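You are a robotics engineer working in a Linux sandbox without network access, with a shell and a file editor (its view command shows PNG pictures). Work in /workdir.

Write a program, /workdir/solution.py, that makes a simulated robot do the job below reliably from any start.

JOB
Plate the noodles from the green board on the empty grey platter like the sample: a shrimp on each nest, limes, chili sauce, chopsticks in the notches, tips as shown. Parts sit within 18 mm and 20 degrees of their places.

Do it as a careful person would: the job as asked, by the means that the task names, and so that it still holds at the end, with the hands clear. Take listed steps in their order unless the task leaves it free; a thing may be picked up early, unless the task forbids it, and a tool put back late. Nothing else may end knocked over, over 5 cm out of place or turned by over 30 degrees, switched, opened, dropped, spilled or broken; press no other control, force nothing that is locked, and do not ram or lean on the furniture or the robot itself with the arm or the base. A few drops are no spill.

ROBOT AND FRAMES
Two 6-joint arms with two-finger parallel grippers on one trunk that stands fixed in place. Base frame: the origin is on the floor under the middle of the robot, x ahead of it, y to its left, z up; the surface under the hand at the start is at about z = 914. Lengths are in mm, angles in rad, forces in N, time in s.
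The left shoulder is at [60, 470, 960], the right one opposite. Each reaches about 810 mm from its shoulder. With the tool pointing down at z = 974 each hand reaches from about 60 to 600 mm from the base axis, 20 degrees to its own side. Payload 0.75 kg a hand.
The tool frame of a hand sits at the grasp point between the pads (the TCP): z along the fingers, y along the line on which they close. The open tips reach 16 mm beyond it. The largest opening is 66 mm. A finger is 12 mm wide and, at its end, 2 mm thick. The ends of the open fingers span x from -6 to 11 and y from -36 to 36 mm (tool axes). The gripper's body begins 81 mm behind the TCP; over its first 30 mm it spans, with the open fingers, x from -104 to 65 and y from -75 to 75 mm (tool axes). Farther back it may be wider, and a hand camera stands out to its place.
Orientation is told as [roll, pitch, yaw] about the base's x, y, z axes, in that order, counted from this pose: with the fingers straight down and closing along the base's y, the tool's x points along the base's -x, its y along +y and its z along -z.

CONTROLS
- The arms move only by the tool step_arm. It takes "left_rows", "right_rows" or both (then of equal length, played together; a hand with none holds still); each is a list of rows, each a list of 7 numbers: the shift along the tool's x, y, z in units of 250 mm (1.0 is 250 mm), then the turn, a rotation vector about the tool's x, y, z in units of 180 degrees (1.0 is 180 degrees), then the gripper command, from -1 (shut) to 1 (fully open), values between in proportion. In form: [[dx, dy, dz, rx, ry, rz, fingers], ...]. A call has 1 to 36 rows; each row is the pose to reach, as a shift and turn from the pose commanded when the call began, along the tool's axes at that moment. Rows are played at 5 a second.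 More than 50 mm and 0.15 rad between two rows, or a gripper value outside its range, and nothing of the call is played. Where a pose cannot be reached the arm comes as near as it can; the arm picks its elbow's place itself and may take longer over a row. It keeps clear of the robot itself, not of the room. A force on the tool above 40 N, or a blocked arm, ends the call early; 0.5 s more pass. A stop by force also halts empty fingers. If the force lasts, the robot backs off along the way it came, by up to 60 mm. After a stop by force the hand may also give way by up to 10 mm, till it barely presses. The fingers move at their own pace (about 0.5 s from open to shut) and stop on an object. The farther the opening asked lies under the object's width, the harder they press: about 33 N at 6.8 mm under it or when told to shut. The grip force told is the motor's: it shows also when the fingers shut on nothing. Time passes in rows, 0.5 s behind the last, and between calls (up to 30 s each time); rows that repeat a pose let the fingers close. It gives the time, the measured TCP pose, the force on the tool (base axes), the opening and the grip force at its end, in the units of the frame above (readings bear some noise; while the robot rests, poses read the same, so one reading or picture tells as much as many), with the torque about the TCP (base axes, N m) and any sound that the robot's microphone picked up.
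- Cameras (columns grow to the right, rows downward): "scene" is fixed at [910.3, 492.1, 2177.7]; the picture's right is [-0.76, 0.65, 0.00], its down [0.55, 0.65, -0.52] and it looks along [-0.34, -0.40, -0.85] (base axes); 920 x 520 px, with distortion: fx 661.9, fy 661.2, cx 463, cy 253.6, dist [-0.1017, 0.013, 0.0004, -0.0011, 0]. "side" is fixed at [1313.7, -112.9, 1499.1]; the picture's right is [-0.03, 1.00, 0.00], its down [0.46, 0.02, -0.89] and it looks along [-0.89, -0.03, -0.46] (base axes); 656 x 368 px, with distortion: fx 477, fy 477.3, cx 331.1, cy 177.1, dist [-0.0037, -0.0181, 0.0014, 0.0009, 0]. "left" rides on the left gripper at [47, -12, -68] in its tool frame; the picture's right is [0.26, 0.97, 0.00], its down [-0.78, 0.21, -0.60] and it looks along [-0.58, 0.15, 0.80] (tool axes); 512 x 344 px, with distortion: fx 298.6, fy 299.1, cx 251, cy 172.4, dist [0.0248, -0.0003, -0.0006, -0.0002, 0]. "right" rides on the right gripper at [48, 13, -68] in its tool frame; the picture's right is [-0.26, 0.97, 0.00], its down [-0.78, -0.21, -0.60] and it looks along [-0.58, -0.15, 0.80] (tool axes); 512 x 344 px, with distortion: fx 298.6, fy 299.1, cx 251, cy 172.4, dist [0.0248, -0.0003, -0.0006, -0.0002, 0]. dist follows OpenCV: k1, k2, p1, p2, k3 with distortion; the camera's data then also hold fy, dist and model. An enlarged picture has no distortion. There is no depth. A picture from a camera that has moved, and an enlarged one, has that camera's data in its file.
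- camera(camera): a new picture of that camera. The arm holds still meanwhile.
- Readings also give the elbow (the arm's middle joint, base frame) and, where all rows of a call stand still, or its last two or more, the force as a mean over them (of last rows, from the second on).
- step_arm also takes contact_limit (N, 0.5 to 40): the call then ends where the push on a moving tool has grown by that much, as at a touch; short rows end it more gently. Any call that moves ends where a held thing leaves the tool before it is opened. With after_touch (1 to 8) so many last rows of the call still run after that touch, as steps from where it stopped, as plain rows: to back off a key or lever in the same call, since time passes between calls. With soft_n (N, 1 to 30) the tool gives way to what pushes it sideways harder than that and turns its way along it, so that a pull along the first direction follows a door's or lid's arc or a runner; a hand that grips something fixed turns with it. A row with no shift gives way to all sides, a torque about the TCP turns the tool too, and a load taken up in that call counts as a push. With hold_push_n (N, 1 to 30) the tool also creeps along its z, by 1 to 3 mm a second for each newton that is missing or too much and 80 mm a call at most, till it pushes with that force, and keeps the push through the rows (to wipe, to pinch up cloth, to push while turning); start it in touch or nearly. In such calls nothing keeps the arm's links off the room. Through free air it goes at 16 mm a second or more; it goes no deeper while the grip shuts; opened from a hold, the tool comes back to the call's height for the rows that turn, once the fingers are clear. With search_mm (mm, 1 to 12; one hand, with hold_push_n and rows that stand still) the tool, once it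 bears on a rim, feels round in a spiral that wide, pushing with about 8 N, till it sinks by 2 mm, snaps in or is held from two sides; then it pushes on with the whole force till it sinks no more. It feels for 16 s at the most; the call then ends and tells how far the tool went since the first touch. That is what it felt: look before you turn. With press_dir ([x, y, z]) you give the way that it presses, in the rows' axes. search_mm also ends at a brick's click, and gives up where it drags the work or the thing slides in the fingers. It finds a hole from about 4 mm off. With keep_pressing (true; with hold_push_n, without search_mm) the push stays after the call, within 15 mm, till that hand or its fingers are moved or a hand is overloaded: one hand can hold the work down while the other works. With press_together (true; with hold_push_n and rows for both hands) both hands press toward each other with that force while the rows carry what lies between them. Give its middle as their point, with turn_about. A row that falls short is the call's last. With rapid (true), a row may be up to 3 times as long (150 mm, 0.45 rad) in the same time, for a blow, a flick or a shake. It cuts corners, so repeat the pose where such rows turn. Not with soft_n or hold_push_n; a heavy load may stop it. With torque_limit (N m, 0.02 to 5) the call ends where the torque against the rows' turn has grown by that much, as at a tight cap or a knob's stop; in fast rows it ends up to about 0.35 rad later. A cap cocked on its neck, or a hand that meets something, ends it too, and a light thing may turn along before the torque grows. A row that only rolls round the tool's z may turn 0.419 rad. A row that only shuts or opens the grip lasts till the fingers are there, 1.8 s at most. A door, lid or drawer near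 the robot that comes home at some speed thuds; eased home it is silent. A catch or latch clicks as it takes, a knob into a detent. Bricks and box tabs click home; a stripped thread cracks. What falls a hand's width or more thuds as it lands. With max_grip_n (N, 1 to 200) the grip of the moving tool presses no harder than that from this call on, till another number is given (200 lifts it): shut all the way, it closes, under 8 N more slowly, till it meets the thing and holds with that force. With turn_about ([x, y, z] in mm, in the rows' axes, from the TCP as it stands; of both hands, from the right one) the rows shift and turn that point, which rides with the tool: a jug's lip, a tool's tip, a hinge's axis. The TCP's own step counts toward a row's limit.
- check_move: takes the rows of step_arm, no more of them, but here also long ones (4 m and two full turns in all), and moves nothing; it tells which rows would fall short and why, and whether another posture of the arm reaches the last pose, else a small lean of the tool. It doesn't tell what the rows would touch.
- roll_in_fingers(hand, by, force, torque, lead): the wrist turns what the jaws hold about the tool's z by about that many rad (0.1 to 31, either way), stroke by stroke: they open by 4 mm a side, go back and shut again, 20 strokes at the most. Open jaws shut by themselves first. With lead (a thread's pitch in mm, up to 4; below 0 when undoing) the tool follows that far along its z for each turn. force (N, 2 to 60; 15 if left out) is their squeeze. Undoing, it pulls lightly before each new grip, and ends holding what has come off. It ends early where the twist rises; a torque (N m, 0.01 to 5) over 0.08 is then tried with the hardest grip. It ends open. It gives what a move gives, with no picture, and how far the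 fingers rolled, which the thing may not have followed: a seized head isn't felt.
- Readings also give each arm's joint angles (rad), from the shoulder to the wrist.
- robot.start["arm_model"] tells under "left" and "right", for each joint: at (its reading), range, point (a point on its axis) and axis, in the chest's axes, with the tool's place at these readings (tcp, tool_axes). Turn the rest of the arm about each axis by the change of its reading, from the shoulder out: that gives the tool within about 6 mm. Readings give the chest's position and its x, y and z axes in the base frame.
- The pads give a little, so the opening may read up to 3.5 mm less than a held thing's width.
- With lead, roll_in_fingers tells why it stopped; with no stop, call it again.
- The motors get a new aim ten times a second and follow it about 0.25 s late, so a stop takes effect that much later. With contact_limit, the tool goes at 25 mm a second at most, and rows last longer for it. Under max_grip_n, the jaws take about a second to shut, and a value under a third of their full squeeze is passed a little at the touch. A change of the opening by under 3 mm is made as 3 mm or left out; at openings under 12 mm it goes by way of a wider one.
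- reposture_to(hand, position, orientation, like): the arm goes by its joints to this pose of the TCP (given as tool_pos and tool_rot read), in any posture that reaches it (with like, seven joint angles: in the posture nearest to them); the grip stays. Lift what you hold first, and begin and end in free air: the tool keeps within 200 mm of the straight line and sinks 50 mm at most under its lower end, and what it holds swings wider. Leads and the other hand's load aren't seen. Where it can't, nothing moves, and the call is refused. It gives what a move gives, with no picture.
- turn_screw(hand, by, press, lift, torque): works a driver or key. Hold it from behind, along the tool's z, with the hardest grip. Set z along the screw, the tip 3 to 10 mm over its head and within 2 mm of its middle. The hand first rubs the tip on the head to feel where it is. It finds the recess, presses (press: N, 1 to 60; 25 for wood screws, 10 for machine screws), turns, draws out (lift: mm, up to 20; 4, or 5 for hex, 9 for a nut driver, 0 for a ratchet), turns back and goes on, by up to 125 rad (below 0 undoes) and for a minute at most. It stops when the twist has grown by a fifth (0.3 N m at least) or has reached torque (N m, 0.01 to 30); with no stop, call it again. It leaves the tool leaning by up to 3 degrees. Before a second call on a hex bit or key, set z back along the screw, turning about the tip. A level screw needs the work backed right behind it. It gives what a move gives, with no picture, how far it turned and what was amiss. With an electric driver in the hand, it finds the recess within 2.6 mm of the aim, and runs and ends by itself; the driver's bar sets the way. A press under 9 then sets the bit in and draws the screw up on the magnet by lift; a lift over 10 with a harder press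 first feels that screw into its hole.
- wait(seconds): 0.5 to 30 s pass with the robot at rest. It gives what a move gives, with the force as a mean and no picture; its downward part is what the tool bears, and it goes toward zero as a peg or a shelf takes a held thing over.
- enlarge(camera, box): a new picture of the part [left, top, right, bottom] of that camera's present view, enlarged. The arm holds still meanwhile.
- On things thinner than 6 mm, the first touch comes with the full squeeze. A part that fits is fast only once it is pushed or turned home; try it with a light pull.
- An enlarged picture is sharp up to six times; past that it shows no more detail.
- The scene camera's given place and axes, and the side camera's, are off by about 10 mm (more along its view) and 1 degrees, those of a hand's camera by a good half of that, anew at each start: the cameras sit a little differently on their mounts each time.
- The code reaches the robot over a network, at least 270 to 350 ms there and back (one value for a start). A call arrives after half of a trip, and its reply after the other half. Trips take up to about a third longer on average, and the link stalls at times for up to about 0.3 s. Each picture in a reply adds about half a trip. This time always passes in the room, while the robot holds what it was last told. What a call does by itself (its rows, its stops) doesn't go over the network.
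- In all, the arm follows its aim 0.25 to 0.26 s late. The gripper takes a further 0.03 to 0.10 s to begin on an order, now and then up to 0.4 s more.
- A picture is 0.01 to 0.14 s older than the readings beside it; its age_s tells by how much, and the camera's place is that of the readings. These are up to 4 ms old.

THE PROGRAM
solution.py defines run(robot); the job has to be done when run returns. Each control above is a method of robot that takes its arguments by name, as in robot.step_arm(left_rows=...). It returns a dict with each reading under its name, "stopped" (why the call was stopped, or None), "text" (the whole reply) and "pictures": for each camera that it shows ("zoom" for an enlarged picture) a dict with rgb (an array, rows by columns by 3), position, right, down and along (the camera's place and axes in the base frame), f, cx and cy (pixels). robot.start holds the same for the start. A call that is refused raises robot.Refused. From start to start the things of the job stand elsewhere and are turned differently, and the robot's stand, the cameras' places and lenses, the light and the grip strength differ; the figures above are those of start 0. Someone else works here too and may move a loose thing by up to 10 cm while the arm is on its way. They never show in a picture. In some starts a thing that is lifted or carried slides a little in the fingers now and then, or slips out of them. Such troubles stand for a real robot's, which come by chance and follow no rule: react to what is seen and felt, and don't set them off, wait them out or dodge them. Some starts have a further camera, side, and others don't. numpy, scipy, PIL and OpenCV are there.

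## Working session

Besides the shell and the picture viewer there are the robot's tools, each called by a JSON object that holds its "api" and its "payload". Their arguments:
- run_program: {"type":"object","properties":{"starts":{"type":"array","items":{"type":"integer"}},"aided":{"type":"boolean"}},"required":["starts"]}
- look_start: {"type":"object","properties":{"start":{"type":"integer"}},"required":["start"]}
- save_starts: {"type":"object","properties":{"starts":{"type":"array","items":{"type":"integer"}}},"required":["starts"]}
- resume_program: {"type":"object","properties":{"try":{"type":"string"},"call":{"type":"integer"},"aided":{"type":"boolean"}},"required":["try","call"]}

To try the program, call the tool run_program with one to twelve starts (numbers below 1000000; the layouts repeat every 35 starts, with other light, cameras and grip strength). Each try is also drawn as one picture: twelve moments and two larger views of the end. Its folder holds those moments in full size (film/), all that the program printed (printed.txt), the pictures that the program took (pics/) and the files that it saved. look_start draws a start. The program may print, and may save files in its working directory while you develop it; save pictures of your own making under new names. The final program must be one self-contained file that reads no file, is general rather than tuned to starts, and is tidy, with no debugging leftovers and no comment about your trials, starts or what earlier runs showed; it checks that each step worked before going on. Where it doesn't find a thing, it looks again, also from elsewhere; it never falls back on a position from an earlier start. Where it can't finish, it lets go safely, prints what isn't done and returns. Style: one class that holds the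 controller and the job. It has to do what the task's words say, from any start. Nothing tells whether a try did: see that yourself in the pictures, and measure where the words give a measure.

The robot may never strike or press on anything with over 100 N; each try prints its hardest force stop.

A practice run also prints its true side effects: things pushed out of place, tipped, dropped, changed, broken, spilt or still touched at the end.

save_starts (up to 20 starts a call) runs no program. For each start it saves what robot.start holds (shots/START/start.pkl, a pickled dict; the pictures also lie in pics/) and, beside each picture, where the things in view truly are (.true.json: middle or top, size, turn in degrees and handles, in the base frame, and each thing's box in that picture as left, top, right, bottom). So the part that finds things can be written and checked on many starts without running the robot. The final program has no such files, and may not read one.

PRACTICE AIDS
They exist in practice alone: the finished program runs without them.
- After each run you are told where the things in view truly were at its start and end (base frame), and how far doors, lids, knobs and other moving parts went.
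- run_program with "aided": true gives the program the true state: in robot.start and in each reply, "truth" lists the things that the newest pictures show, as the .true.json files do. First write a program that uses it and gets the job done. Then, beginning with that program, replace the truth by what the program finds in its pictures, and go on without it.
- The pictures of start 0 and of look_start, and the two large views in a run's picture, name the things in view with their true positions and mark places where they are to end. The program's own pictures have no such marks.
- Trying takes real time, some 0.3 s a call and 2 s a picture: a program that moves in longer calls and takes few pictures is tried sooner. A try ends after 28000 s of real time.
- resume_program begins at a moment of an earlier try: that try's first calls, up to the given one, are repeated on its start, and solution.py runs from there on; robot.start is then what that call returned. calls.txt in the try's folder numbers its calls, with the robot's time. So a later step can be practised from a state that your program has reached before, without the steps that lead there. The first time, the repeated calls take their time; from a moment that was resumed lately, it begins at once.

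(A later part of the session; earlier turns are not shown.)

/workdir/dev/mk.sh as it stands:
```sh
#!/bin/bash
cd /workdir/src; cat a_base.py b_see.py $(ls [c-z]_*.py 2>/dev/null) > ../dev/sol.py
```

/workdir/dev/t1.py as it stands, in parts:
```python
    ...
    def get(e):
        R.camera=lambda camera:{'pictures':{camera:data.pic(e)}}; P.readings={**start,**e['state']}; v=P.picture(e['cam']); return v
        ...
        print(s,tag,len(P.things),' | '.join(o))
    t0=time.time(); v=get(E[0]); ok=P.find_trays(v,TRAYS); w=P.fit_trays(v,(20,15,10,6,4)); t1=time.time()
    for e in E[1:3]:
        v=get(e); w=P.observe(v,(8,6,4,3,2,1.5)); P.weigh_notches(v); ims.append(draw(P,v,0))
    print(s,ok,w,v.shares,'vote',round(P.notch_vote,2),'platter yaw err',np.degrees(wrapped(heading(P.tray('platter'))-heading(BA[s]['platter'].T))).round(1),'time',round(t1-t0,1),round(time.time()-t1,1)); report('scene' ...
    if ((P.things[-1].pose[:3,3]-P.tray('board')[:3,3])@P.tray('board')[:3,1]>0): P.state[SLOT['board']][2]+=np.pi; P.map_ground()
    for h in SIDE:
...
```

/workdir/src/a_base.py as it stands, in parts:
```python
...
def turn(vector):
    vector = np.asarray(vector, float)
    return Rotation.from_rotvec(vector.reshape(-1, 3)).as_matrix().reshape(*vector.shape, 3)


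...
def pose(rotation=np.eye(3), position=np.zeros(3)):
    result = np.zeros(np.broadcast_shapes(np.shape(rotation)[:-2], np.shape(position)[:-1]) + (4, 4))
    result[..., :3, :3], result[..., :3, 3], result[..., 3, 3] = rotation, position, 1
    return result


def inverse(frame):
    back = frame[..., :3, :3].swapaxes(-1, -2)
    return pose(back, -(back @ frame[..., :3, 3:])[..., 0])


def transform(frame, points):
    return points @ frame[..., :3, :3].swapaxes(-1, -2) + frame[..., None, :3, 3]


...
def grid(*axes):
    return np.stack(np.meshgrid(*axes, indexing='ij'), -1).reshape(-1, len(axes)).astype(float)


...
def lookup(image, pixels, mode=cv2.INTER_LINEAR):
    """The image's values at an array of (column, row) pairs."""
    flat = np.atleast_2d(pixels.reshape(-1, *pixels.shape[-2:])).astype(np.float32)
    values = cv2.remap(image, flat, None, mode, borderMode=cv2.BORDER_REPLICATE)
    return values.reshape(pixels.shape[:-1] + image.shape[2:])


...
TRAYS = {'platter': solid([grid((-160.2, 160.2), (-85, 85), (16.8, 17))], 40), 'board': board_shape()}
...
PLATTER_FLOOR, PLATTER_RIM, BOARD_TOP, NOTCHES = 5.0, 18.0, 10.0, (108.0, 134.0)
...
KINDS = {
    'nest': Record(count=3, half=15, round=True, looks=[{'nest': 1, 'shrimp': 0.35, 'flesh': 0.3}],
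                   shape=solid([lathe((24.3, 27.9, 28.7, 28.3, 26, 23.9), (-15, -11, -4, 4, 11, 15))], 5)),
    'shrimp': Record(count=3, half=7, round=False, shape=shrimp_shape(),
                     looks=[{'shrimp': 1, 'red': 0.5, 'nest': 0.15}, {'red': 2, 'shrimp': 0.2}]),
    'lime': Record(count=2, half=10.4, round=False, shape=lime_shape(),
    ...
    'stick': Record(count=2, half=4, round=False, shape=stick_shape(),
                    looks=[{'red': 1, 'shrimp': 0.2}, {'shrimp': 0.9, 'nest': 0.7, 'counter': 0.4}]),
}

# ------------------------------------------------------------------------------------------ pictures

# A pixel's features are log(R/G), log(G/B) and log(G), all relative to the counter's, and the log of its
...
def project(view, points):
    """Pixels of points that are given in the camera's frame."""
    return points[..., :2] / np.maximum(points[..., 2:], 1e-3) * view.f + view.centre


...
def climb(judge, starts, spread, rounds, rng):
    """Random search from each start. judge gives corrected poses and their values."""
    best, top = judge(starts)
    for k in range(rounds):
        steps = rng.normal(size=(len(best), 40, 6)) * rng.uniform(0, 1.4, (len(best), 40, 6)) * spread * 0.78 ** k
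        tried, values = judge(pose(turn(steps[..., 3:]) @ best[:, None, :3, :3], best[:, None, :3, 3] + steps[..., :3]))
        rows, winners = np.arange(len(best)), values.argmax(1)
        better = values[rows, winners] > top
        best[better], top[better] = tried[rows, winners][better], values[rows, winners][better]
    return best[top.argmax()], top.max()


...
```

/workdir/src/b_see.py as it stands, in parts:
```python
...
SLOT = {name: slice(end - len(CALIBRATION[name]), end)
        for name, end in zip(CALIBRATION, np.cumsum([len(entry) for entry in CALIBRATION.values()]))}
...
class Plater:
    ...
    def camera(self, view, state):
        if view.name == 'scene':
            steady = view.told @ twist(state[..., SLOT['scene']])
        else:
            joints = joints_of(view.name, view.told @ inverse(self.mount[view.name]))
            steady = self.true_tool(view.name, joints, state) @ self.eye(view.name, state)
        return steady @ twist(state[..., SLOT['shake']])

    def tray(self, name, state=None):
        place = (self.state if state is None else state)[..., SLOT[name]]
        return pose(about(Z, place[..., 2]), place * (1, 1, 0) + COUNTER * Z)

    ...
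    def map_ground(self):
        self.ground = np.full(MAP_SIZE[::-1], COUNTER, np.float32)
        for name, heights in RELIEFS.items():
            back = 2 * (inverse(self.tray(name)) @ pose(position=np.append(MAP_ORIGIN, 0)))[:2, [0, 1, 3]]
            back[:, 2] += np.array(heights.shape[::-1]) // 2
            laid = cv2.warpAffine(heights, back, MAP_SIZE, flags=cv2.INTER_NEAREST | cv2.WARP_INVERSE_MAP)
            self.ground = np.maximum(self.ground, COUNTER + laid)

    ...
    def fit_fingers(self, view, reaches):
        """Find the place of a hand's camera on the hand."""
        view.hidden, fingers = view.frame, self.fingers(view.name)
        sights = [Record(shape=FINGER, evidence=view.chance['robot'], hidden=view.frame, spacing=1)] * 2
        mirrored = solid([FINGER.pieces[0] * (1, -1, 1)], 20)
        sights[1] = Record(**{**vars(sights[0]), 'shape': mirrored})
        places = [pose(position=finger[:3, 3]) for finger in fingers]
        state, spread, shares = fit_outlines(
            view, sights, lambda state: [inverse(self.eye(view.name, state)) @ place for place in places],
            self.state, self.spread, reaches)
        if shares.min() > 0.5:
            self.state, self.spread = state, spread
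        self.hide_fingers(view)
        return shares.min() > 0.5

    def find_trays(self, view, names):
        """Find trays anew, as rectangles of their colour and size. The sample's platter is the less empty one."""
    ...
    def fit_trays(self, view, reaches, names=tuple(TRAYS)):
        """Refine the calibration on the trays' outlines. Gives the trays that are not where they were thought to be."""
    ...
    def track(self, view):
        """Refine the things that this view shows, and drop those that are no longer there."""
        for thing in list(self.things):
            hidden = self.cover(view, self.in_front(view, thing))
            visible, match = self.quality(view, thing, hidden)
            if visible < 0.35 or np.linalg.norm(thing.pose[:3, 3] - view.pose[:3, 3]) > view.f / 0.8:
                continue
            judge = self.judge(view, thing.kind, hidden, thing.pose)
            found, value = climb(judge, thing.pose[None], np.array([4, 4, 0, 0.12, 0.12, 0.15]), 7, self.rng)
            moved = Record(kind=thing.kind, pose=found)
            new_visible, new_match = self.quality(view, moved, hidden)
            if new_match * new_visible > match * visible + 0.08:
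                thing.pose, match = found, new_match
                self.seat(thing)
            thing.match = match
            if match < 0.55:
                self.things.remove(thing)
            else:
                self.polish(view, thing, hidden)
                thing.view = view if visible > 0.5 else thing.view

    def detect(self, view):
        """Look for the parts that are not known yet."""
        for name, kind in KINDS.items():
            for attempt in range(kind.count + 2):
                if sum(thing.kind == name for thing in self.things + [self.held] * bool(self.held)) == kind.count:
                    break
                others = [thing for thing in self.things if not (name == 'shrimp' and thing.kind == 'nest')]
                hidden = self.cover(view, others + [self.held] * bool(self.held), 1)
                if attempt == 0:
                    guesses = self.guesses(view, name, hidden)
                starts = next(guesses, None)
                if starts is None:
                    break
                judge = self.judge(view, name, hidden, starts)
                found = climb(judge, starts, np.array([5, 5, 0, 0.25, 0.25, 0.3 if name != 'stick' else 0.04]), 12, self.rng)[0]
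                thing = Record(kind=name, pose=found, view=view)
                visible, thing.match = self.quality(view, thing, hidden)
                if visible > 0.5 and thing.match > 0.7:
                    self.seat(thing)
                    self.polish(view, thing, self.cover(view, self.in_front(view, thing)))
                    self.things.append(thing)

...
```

View /workdir/dev/t1_0.png

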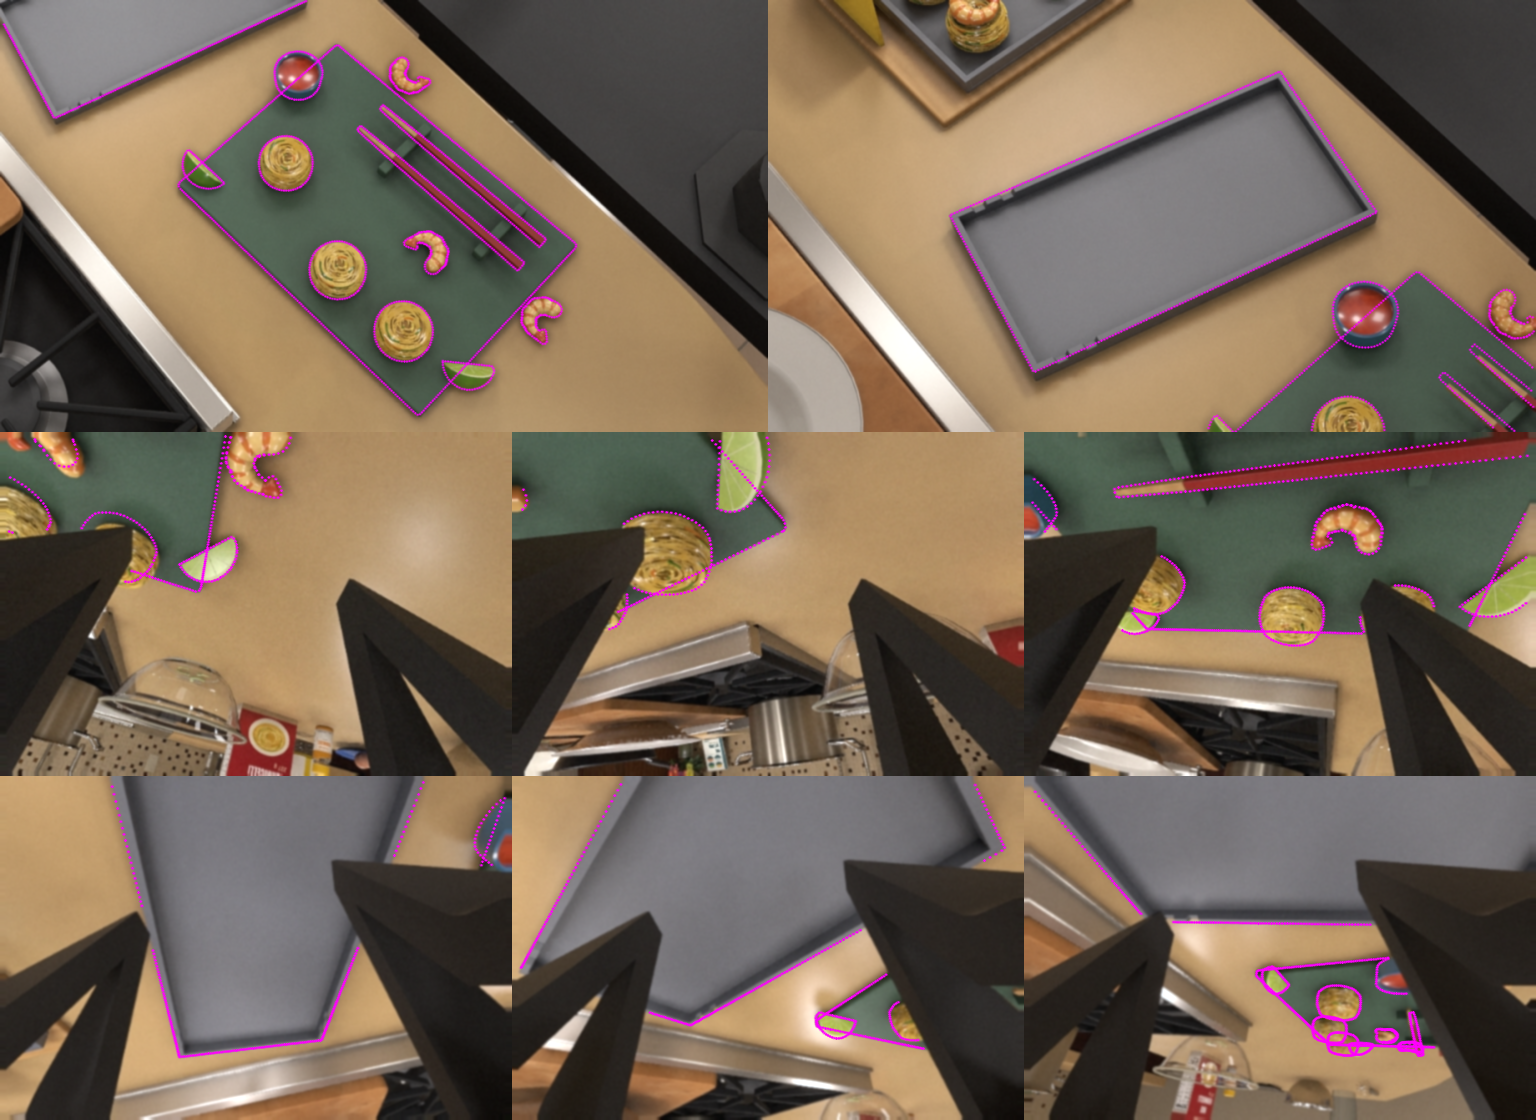

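View /workdir/start0/pics/000_scene.png

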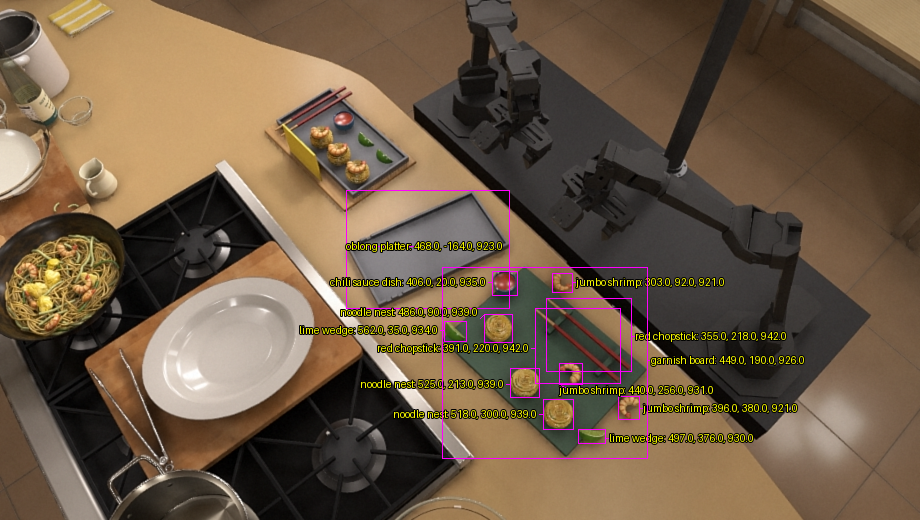

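```bash
cd /workdir/dev; cat data.py mont.py rec.py; cat ../shots/0/pics/*scene*.true.json | head -c 3500; ls ../shots/0/pics ../runs/006_start0 ../runs/007_start0
```

```text
import pickle,cv2,glob,json,numpy as np
from kin import *
def load(run):
    L=pickle.load(open(run+'/log.pkl','rb')); out=[]
    for n,k,r in L[1:]:
        if 'file' in r:
            c=list(r['pictures'].values())[0]
            out.append(dict(run=run,cam=k['camera'],zoom=n=='enlarge',tag=r['tag'],n=r['n'],file=run+'/'+r['file'],pic=c,state=r['state'],truth=r.get('truth')))
    return L,out
def pic(e):
    p=dict(e['pic']); p['rgb']=cv2.imread(e['file'])[...,::-1].copy(); return p
RUNS=sorted(glob.glob('/workdir/runs/006_start*'),key=lambda s:int(s.split('start')[-1]))
import cv2,sys,numpy as np
def mont(ims,cols,w=None,labels=None):
    ims=[cv2.imread(i) if isinstance(i,str) else i for i in ims]
    if w: ims=[cv2.resize(i,(w,int(i.shape[0]*w/i.shape[1])),interpolation=cv2.INTER_AREA) for i in ims]
    H=max(i.shape[0] for i in ims); W=max(i.shape[1] for i in ims)
    rows=(len(ims)+cols-1)//cols; o=np.zeros((rows*H,cols*W,3),np.uint8)
    for k,i in enumerate(ims):
        y,x=k//cols*H,k%cols*W; o[y:y+i.shape[0],x:x+i.shape[1]]=i
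        if labels: cv2.putText(o,str(labels[k]),(x+4,y+14),0,0.45,(0,255,0),1)
    return o
if __name__=='__main__':
    out,cols,w=sys.argv[1],int(sys.argv[2]),int(sys.argv[3]); fs=sys.argv[4:]
    cv2.imwrite(out,mont(fs,cols,w or None,[f.split('/')[-1][:-4] for f in fs]))
import pickle,time,numpy as np
from kin import *
class Rec:
    """logging proxy"""
    def __init__(s,robot):
        s.r=robot; s.start=robot.start; s.Refused=robot.Refused; s.log=[('start',{},s.strip(robot.start))]; s.n=0; s.tag=''
        s.last=robot.start
        s.cmd={h:tool(robot.start,h) for h in('left','right')}; s.g={'left':1,'right':1}
    def strip(s,r):
        r=dict(r); r['pictures']={c:{k:v for k,v in p.items() if k!='rgb'} for c,p in r.get('pictures',{}).items()}
        return r
    def __getattr__(s,name):
        def f(**k):
            r=getattr(s.r,name)(**k); s.n+=1
            q=s.strip(r); q['tag']=s.tag; q['n']=s.n
            for c,p in r.get('pictures',{}).items():
                import cv2
                q['file']=f'p{s.n:03d}_{c}.png'; cv2.imwrite(q['file'],p['rgb'][...,::-1])
            if 't' in r: s.last=r
            q['state']={a:b for a,b in s.last.items() if a.startswith(('left_','right_'))}
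            s.log.append((name,k,q)); return r
        return f
    def save(s): pickle.dump(s.log,open('log.pkl','wb'))
    def go(s,h,T,g=None,step=40,hold=0,**k):
        if g is not None: s.g[h]=g
        D=inv(s.cmd[h])@T; w=vr(D[:3,:3]); n=int(max(1,np.ceil(np.linalg.norm(D[:3,3])/step),np.ceil(np.linalg.norm(w)/0.13)))
        rows=[list(D[:3,3]*(i/n)/250)+list(w*(i/n)/np.pi)+[s.g[h]] for i in range(1,n+1)]
        rows+=[rows[-1]]*hold
        r=s.step_arm(**{h+'_rows':[[float(x) for x in q] for q in rows]},**k)
        s.cmd[h]=T if not r['stopped'] else tool(r,h)
        M=tool(r,h); print(s.n,h,'err',np.round(M[:3,3]-T[:3,3],1),np.round(np.degrees(vr(M[:3,:3]@T[:3,:3].T)),2),'q',r[h+'_joint angles'],'F',r[h+'_contact_force'],'w',r[h+'_gripper_width'],r[h+'_finger_force'],r['stopped'] or '')
        return r
    def zoom_at(s,cam,p,z):
        c=s.start['pictures'][cam]; H,W=c['rgb'].shape[:2]
        d=np.array(p)-c['position']; x=d@c['right']/(d@c['along']); y=d@c['down']/(d@c['along']); k=1+c['dist'][0]*(x*x+y*y)
        u=c['f']*x*k+c['cx']; v=c['fy']*y*k+c['cy']; w=W/z; h=H/z
        l=min(max(u-w/2,0),W-w); t=min(max(v-h/2,0),H-h)
        return s.enlarge(camera=cam,box=[int(l),int(t),int(l+w),int(t+h)])
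{"time_s": 0.0, "things": [{"name": "oblong platter", "centre": [468.0, -164.0, 923.0], "size": [320.0, 170.0, 18.0], "yaw": -11.0, "tilt": 0, "foot_top_z": [914.0, 932.0], "box": [346, 190, 509, 308]}, {"name": "noodle nest", "centre": [518.0, 300.0, 939.0], "size": [56.0, 56.0, 30.0], "yaw": -86.0, "tilt": 0, "foot_top_z": [924.0, 954.0], "box": [543, 399, 573, 429]}, {"name": "noodle nest", "centre": [525.0, 213.0, 939.0], "size": [56.0, 56.0, 30.0], "yaw": -86.0, "tilt": 0, "foot_top_z": [924.0, 954.0], "box": [510, 368, 539, 397]}, {"name": "noodle nest", "centre": [486.0, 90.0, 939.0], "size": [56.0, 56.0, 30.0], "yaw": -163.0, "tilt": 0, "foot_top_z": [924.0, 954.0], "box": [484, 314, 512, 342]}, {"name": "jumbo shrimp", "centre": [396.0, 380.0, 921.0], "size": [44.0, 43.0, 14.0], "yaw": 164.0, "tilt": 0, "foot_top_z": [914.0, 928.0], "box": [618, 396, 639, 419]}, {"name": "jumbo shrimp", "centre": [303.0, 92.0, 921.0], "size": [44.0, 43.0, 14.0], "yaw": -119.0, "tilt": 0, "foot_top_z": [914.0, 928.0], "box": [552, 273, 572, 292]}, {"name": "jumbo shrimp", "centre": [440.0, 256.0, 931.0], "size": [44.0, 43.0, 14.0], "yaw": 55.0, "tilt": 0, "foot_top_z": [924.0, 938.0], "box": [559, 363, 582, 384]}, {"name": "lime wedge", "centre": [562.0, 35.0, 934.0], "size": [54.0, 24.0, 21.0], "yaw": -87.0, "tilt": 0, "foot_top_z": [924.0, 945.0], "box": [444, 321, 466, 341]}, {"name": "lime wedge", "centre": [497.0, 376.0, 930.0], "size": [54.0, 24.0, 21.0], "yaw": -40.0, "tilt": 23, "foot_top_z": [910.0, 951.0], "box": [578, 429, 605, 443]}, {"name": "chili sauce dish", "centre": [406.0, 20.0, 935.0], "size": [52.0, 52.0, 22.0], "yaw": 81.0, "tilt": 0, "foot_top_z": [924.0, 946.0], "box": [492, 271, 517, 295]}, {"name": "red chopstick", "centre": [391.0, 220.0, 942.0], "size":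 [8.0, 220.0, 8.0], "yaw": -176.0, "tilt": 0, "foot_top_z": [938.0, 946.0], "box": [535, 308, 620, 383]}, {"name": "red chopstick", "centre": [355.0, 218.0, 942.0], "size": [8.0, 220.0, 8.0], "yaw": -176.0, "tilt": 0, "foot_top_z": [938.0, 946.0], "box": [546, 298, 631, 371]}, {"name": "garnish board", "centre": [449.0, 190.0, 926.0], "size": [340.0, 250.0, 24.0], "yaw": -86.0, "tilt": 0, "foot_top_z": [914.0, 938.0], "box": [442, 267, 647, 458]}]}../runs/006_start0:
calls.txt
film
film.png
log.pkl
p003_scene.png
p004_zoom.png
p005_zoom.png
p006_zoom.png
p007_zoom.png
p008_zoom.png
p009_zoom.png
p010_zoom.png
p011_zoom.png
p012_zoom.png
p013_zoom.png
p014_zoom.png
p015_zoom.png
p016_zoom.png
p017_left.png
p018_zoom.png
p019_zoom.png
p021_left.png
p023_left.png
p025_left.png
p027_left.png
p029_left.png
p031_left.png
p033_left.png
p035_left.png
p037_left.png
p039_left.png
p041_left.png
p043_left.png
p045_left.png
p047_left.png
p050_right.png
p051_zoom.png
p052_zoom.png
p054_right.png
p056_right.png
p058_right.png
p060_right.png
p062_right.png
p064_right.png
p066_right.png
p068_right.png
p070_right.png
p072_right.png
p074_right.png
p076_right.png
p078_right.png
p080_right.png
pics
printed.txt
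solution.py

../runs/007_start0:
calls.txt
film
film.png
log.pkl
p003_zoom.png
p004_zoom.png
p007_left.png
p008_zoom.png
p010_left.png
p011_zoom.png
p013_left.png
p014_zoom.png
p016_left.png
p017_zoom.png
p019_left.png
p020_zoom.png
p023_zoom.png
p025_zoom.png
p027_zoom.png
p029_zoom.png
p032_zoom.png
p037_right.png
p038_zoom.png
p040_right.png
p041_zoom.png
p043_right.png
p044_zoom.png
p046_right.png
p047_zoom.png
p049_right.png
p050_zoom.png
pics
printed.txt
solution.py

../shots/0/pics:
000_left.json
000_left.png
000_left.true.json
000_right.json
000_right.png
000_right.true.json
000_scene.json
000_scene.png
000_scene.true.json
000_side.json
000_side.png
000_side.true.json
```

```bash
cd /workdir && python - <<'E'
import re
p='src/b_see.py'; s=open(p).read()
s=s.replace("""        self.state, self.spread = state, spread
        view.pose = self.camera(view, state)
        self.map_ground()
        return []
""","""        for thing in self.things:
            nearest = min(TRAYS, key=lambda name: np.linalg.norm(self.tray(name)[:3, 3] - thing.pose[:3, 3]))
            thing.pose = self.tray(nearest, state) @ inverse(self.tray(nearest)) @ thing.pose
        self.state, self.spread = state, spread
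        view.pose = self.camera(view, state)
        self.map_ground()
        return []

    def orient_board(self, view):
        \"\"\"Turn the board's frame so that its rests lie under the red chopsticks.\"\"\"
        strip = grid(np.arange(-130, 20, 2), np.arange(-105, -40), (BOARD_TOP + 18,))
        placed = inverse(view.pose) @ self.tray('board')
        here, opposite = (lookup(view.chance['red'], project(view, transform(placed, strip * (k, k, 1)))).sum() for k in (1, -1))
        if opposite > here:
            self.state[SLOT['board']][2] += np.pi
            self.map_ground()
""")
s=s.replace("np.array([4, 4, 0, 0.12, 0.12, 0.15])","KINDS[thing.kind].play * 0.6")
s=s.replace("np.array([5, 5, 0, 0.25, 0.25, 0.3 if name != 'stick' else 0.04])","kind.play")
open(p,'w').write(s)
p='src/a_base.py'; s=open(p).read()
s=s.replace("pose(turn(steps[..., 3:]) @ best[:, None, :3, :3], best","pose(best[:, None, :3, :3] @ turn(steps[..., 3:]), best")
s=s.replace("""'counter': 0.4}]),
}
""","""'counter': 0.4}]),
}
for _name, _kind in KINDS.items():
    _kind.play = np.array([5, 5, 0, 0.05, 0, 0.04] if _name == 'stick' else [5, 5, 0, 0.25, 0.25, 0.3])
""")
open(p,'w').write(s)
p='dev/t1.py'; s=open(p).read()
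s=s.replace("t1=time.time()\n    for e in E[1:3]:\n        v=get(e); w=P.observe","t1=time.time()\n    for e in E[1:3]: v=get(e); P.fit_trays(v,(8,6,4,3,2,1.5))\n    v=get(E[1]); P.orient_board(v)\n    for e in E[1:3]:\n        v=get(e); w=P.observe")
s=re.sub(r"    if \(\(P.things\[-1\].*\n","",s)
open(p,'w').write(s)
E
dev/mk.sh; cd dev; (python t1.py 0 3 7 9 > o0.txt &  python t1.py 12 20 28 31 > o1.txt; wait); cat o0.txt o1.txt
```

```text
import 0.8883888721466064 {'nest': (485, 653), 'shrimp': (449, 956), 'lime': (394, 474), 'dish': (375, 487), 'stick': (644, 656)} 334
0 True [] {'platter': np.float64(0.948051948051948), 'board': np.float64(1.0)} vote 2.96 platter yaw err -0.0 time 0.3 5.4
0 scene 11 ne 0.4/0 m0.96 e1.00 | ne 0.3/0 m0.97 e0.99 | ne 0.2/0 m0.89 e1.00 | sh 1.1/9 m0.99 e0.71 | sh 1.3/7 m0.95 e0.63 | sh 1.5/13 m1.02 e0.97 | li 0.8/1 m0.89 e0.95 | li* 0.5/4 m0.88 e0.97 | di 0.2/1 m0.87 e0.92 | st 0.1/1 m0.93 e1.00 | st 0.6/1 m0.92 e1.00
   left True [ 0.2 -0.1  0.1 -0.2 -0.5 -0.1] [-2.1  1.1  0.4] [ 2.9 -1.3  3.3] p9b9 b10 p9b10 p9b10 p10b10 b10 b10 b9 p10b10 b10 p6 p9 p10 p9 2.6
   right True [-0.1 -0.1  0.   0.2 -0.4  0.2] [-0.2 -0.6  0.1] [ 3.6  3.6 -4.1] p10 p9b5 p9 p10b5 p7b6 p10 p9b7 p10b8 p10b7 p8b7 p9b8 p10b4 p9 p9! 2.3
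0 hands 11 ne 0.4/2 m0.92 e0.90 | ne 0.5/3 m0.97 e0.94 | ne 0.1/1 m0.87 e0.98 | sh 2.0/1 m0.85 e0.65 | sh 0.7/4 m0.93 e0.58 | sh 0.3/6 m0.93 e0.89 | li 0.3/2 m0.94 e0.94 | li* 1.1/5 m0.95 e0.88 | di 0.4/1 m0.91 e0.89 | st 0.8/1 m0.89 e0.97 | st 0.6/1 m0.92 e1.00
3 True [] {'platter': np.float64(0.9575471698113207), 'board': np.float64(1.0)} vote 2.44 platter yaw err -0.3 time 0.3 5.5
3 scene 10 ne 1.6/0 m0.94 e0.92 | ne* 1.8/7 m0.94 e0.94 | ne 1.1/0 m0.91 e1.00 | shrimp:MISS | sh 1.6/0 m1.01 e0.97 | sh 1.5/2 m0.97 e0.98 | li* 1.0/3 m0.85 e0.97 | li* 5.1/180 m0.85 e0.91 | di* 2.7/3 m0.88 e0.85 | st 0.7/1 m0.94 e1.00 | st 0.8/1 m0.91 e0.95
   left True [-0.4  0.1 -0.   2.9 -0.6  0.9] [-2.4  0.8  0.4] [  2.3   3.8 -13.3] p10b9 p10b10 b10 b10 p10b10 b10 b10 p10b10 b10  p6 p9 p10b10 p9b9 3.7
   right True [ 0.2 -0.2  0.3  0.2 -1.1  0.6] [ 0.8 -3.5 -0.4] [2.1 1.4 7.9] p8b9 p7b9 b10! p7b6 p5 p9b10 p6b6 p8b10 p8 p5 p6b8 ! p7b8 p6b10 1.8
3 hands 11 ne 1.2/0 m0.83 e0.55 | ne* 1.4/2 m0.89 e0.73 | ne 1.3/0 m0.96 e0.94 | sh 0.6/0 m0.93 e0.95 | sh 1.3/0 m0.93 e0.97 | sh 1.5/2 m0.95 e0.93 | li* 3.3/2 m0.73 e0.76 | li* 5.6/179 m0.72 e0.94 | di* 5.1/4 m0.93 e0.92 | st 0.7/0 m0.77 e0.48 | st 0.7/0 m0.85 e1.00
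7 True [] {'platter': np.float64(0.9508928571428571), 'board': np.float64(0.9841269841269841)} vote 2.55 platter yaw err 0.3 time 0.3 5.8
7 scene 11 ne 0.7/0 m0.93 e0.94 | ne 0.2/0 m0.85 e1.00 | ne* 2.4/38 m0.86 e0.96 | sh 3.1/5 m1.02 e0.71 | sh 1.7/2 m1.05 e0.72 | sh* 3.4/25 m1.02 e0.81 | li 0.7/2 m0.95 e1.00 | li 0.7/0 m0.92 e0.96 | di* 3.4/1 m0.85 e0.86 | st 0.4/0 m0.93 e0.98 | st 2.1/0 m0.89 e0.95
   left True [ 0.4 -0.1 -0.  -0.4 -0.1  3.9] [ 1.  -0.9 -0. ] [-1.4  2.6 -0.5] b4 p9! b9 b7 p9! b9 b7 p7b8 p9b5 p8b10 ! ! ! p6 2.3
   right True [ 0.3  0.1  0.1 -2.4 -0.3  1. ] [-1.9 -0.6 -0.2] [-2.8  1.8  2. ] p9b8 p8! p10b8 p9b7 p9b4 p10 p10b10 p10b9 p9 p9! p9 p10 p8! p9b6 1.9
7 hands 11 ne 5.2/0 m0.75 e0.28 | ne 4.5/1 m0.89 e0.37 | ne* 4.9/38 m0.89 e0.67 | sh 3.1/5 m1.02 e0.71 | sh 1.7/2 m1.05 e0.72 | sh* 2.8/24 m0.68 e0.73 | li 2.2/1 m0.89 e0.94 | li 1.8/3 m0.87 e0.67 | di* 1.6/4 m0.85 e0.77 | st 1.1/0 m0.85 e0.79 | st 2.1/0 m0.89 e0.95
9 True [] {'platter': np.float64(0.8743961352657005), 'board': np.float64(0.9166666666666666)} vote 0.0 platter yaw err -0.1 time 0.3 5.9
9 scene 9 ne* 3.0/9 m0.95 e0.92 | ne* 3.1/7 m0.91 e0.99 | ne* 2.6/9 m0.93 e0.97 | shrimp:MISS | shrimp:MISS | sh 2.7/0 m0.98 e1.00 | li* 1.9/5 m0.86 e0.97 | li 1.8/2 m0.92 e0.94 | di 1.0/0 m0.93 e0.98 | st 1.5/1 m0.93 e1.00 | st 1.5/0 m0.91 e0.89
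   left True [-0.4 -0.1 -0.1  1.   0.   2.8] [-3.5  0.7  0.3] [ 6.1 -0.7 -5.1] b6 p10b10 b9 p8  p10b10 b8 p9b10 b10 p8b10 p9 p7 p7 p8 4.4
   right True [ 0.9  0.1 -0.1 -3.5 -0.4 -3.3] [-3.8  1.4  0. ] [ 4.7 -0.3  2.1] p8b5 p9 p9 p10! p9 p8! p10 p9 p9 p9 p9b7 p9 p10! p9 2.0
9 hands 11 ne* 3.1/9 m0.90 e0.73 | ne* 3.0/10 m0.86 e0.89 | ne* 2.7/1 m0.91 e0.90 | sh 0.6/1 m0.94 e1.00 | sh 0.8/7 m0.94 e1.00 | sh 0.8/2 m1.06 e0.99 | li* 0.7/6 m0.80 e1.00 | li 1.3/1 m0.95 e0.98 | di 0.7/2 m0.98 e1.00 | st 0.8/5 m0.89 e0.84 | st 2.3/3 m0.89 e0.96
import 1.073540449142456 {'nest': (485, 653), 'shrimp': (449, 956), 'lime': (394, 474), 'dish': (375, 487), 'stick': (644, 656)} 334
12 True [] {'platter': np.float64(0.5576036866359447), 'board': np.float64(0.41304347826086957)} vote 2.5 platter yaw err -0.5 time 0.3 5.5
12 scene 10 ne* 2.4/1 m0.85 e0.95 | ne 3.3/0 m0.90 e1.00 | ne* 5.5/1 m0.87 e0.97 | sh* 7.6/30 m0.86 e0.57 | sh 3.4/5 m1.04 e0.96 | shrimp:MISS | li 6.2/2 m0.91 e0.95 | li 5.2/0 m0.96 e0.98 | di 3.7/0 m0.93 e0.94 | st 7.5/0 m0.81 e0.89 | st 10.0/0 m0.77 e0.88
   left True [-0.4 -0.3  0.1  1.3  0.9  5.2] [-2.1  1.4 -0.6] [-3.9  3.5 10.4] p8b5  p8b10 p8b10 p9b10 p9b10 p9b10 ! p10b10 p9b10 p8 p4 p7 p8 2.6
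   right True [ 0.3  0.1  0.  -1.9  2.7 -0.1] [ 1.7 -0.8 -0.4] [-0.5  0.9  5.3] p10 p9! p10 p9b6 p9 p9b4 p10! p8! p10b4 p10b5 p10 p9! p9! p9 2.1
12 hands 11 ne* 5.2/8 m0.92 e0.96 | ne 3.3/0 m0.90 e1.00 | ne* 1.9/4 m0.92 e0.98 | sh* 7.6/30 m0.86 e0.57 | sh 3.4/5 m1.04 e0.96 | sh 3.2/2 m0.93 e0.99 | li 1.9/2 m0.95 e1.00 | li 1.9/2 m0.97 e0.97 | di 0.3/0 m0.87 e0.95 | st 7.5/0 m0.81 e0.89 | st 10.0/0 m0.77 e0.88
20 True [] {'platter': np.float64(0.9478672985781991), 'board': np.float64(0.9636363636363636)} vote 3.0 platter yaw err -0.0 time 0.2 4.5
20 scene 10 ne* 1.9/3 m0.90 e0.93 | ne 3.6/0 m0.89 e1.00 | ne 5.9/1 m0.87 e1.00 | sh 3.5/2 m0.98 e0.97 | sh* 7.9/52 m0.83 e0.51 | shrimp:MISS | li* 8.5/179 m0.80 e0.89 | li* 6.6/180 m0.83 e1.00 | di 5.5/0 m0.91 e0.78 | st 2.7/1 m0.90 e0.95 | st 0.9/1 m0.86 e0.94
   left True [ 0.8 -0.1 -0.1 -3.6  1.4  0.9] [-1.2  3.   0.3] [  0.1   6.  -13.9] b7 p9b10 b9! b10 p8b10 p9b10 b10 b10 b9 b10 ! ! ! b5! 3.5
   right True [ 0.5 -0.   0.  -2.  -0.8 -1.3] [-3.3 -4.4 -0.1] [-2.8  1.4 -1.1] p10 p9b9 p10b9 p10 p7b5 p10 p9 p10b8 p10b9 p9b7 p10b6 p9b9 p8b8 p9 2.2
20 hands 11 ne* 1.4/2 m0.90 e0.70 | ne 0.8/1 m0.90 e1.00 | ne 0.4/2 m0.91 e0.94 | sh 1.3/3 m0.99 e0.96 | sh* 7.1/31 m0.88 e0.63 | sh 1.9/1 m0.89 e0.98 | li* 8.5/179 m0.80 e0.89 | li* 6.8/178 m0.85 e0.98 | di 8.2/0 m0.91 e0.83 | st 2.2/1 m0.81 e0.80 | st 1.4/3 m0.91 e0.97
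28 True [] {'platter': np.float64(0.9417040358744395), 'board': np.float64(0.975)} vote 2.73 platter yaw err -0.4 time 0.2 5.2
28 scene 10 ne* 1.5/7 m0.93 e0.94 | ne* 2.5/7 m0.94 e0.98 | ne 3.4/0 m0.96 e0.99 | sh 1.8/1 m1.00 e0.98 | sh* 4.9/3 m0.95 e0.69 | shrimp:MISS | li 3.6/1 m0.92 e0.95 | li 2.9/1 m0.94 e0.97 | di* 1.7/1 m0.91 e0.87 | st 1.6/1 m0.92 e1.00 | st 1.0/1 m0.89 e1.00
   left True [ 0.4 -0.2 -0.  -2.3 -0.8  1.8] [-0.3  1.5  0.4] [-1.7 -2.7 -6.6] b10 b10 p5b9 b10 b10 b10 b10 b10 p7b10 p8b10 p6 p10b10 p7 p10b10 3.5
   right True [ 0.5 -0.   0.2 -2.   1.5  2.9] [ 2.1 -1.6  0.3] [-6.3  2.1 -3. ] p10b6 p10b10 p9 p9b8 p10b10 p10b10 p10b9 p9 p10b9 p10b4 p10b8 p9 p10b9 p9 2.4
28 hands 11 ne* 1.6/6 m0.87 e0.98 | ne* 2.7/2 m0.89 e0.92 | ne 0.8/2 m0.80 e1.00 | sh 1.8/1 m1.00 e0.98 | sh* 0.6/0 m1.03 e0.90 | sh 1.9/3 m0.96 e0.97 | li 1.9/1 m0.96 e1.00 | li 1.2/1 m0.98 e1.00 | di* 1.1/2 m0.88 e0.91 | st 1.6/1 m0.92 e1.00 | st 1.0/1 m0.89 e1.00
31 True [] {'platter': np.float64(0.9482758620689655), 'board': np.float64(0.7045454545454546)} vote 2.46 platter yaw err 0.8 time 0.3 5.2
31 scene 10 ne* 0.3/0 m0.87 e0.88 | ne* 1.3/0 m0.93 e0.87 | ne 2.6/1 m0.91 e1.00 | sh 2.1/1 m0.98 e0.95 | shrimp:MISS | sh 3.1/1 m1.06 e0.93 | li 3.8/1 m0.90 e0.93 | li* 7.0/24 m0.83 e0.98 | di 3.0/0 m0.93 e0.69 | st 3.1/1 m0.87 e0.96 | st 0.4/0 m0.88 e0.98
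   left True [-0.1 -0.1 -0.1 -0.8  0.4 -1.9] [-2.4  0.8  0.2] [-0.7 -2.7  5.3] b7 b10 b9 p9b9 b10 b8 b7 p9b10 p9b10 b9 2.4
   right True [ 0.4 -0.1  0.3 -0.3 -2.7  2.2] [-5.1 -4.8 -0.2] [-0.6 -0.9  0.6] p9 p10 p9! p10 p10 p9b9 p10 p10! p9 p9b8 p10! p10 p9b5 p10 1.7
31 hands 11 ne* 0.8/3 m0.78 e0.88 | ne* 1.3/0 m0.93 e0.87 | ne 2.1/1 m0.85 e0.96 | sh 2.1/1 m0.98 e0.95 | sh* 7.8/174 m0.83 e0.36 | sh 0.9/1 m0.97 e0.99 | li 4.7/3 m0.84 e0.92 | li* 0.8/8 m0.55 e0.65 | di 1.7/2 m0.87 e0.96 | st 3.1/1 m0.87 e0.96 | st 0.4/0 m0.88 e0.98
```

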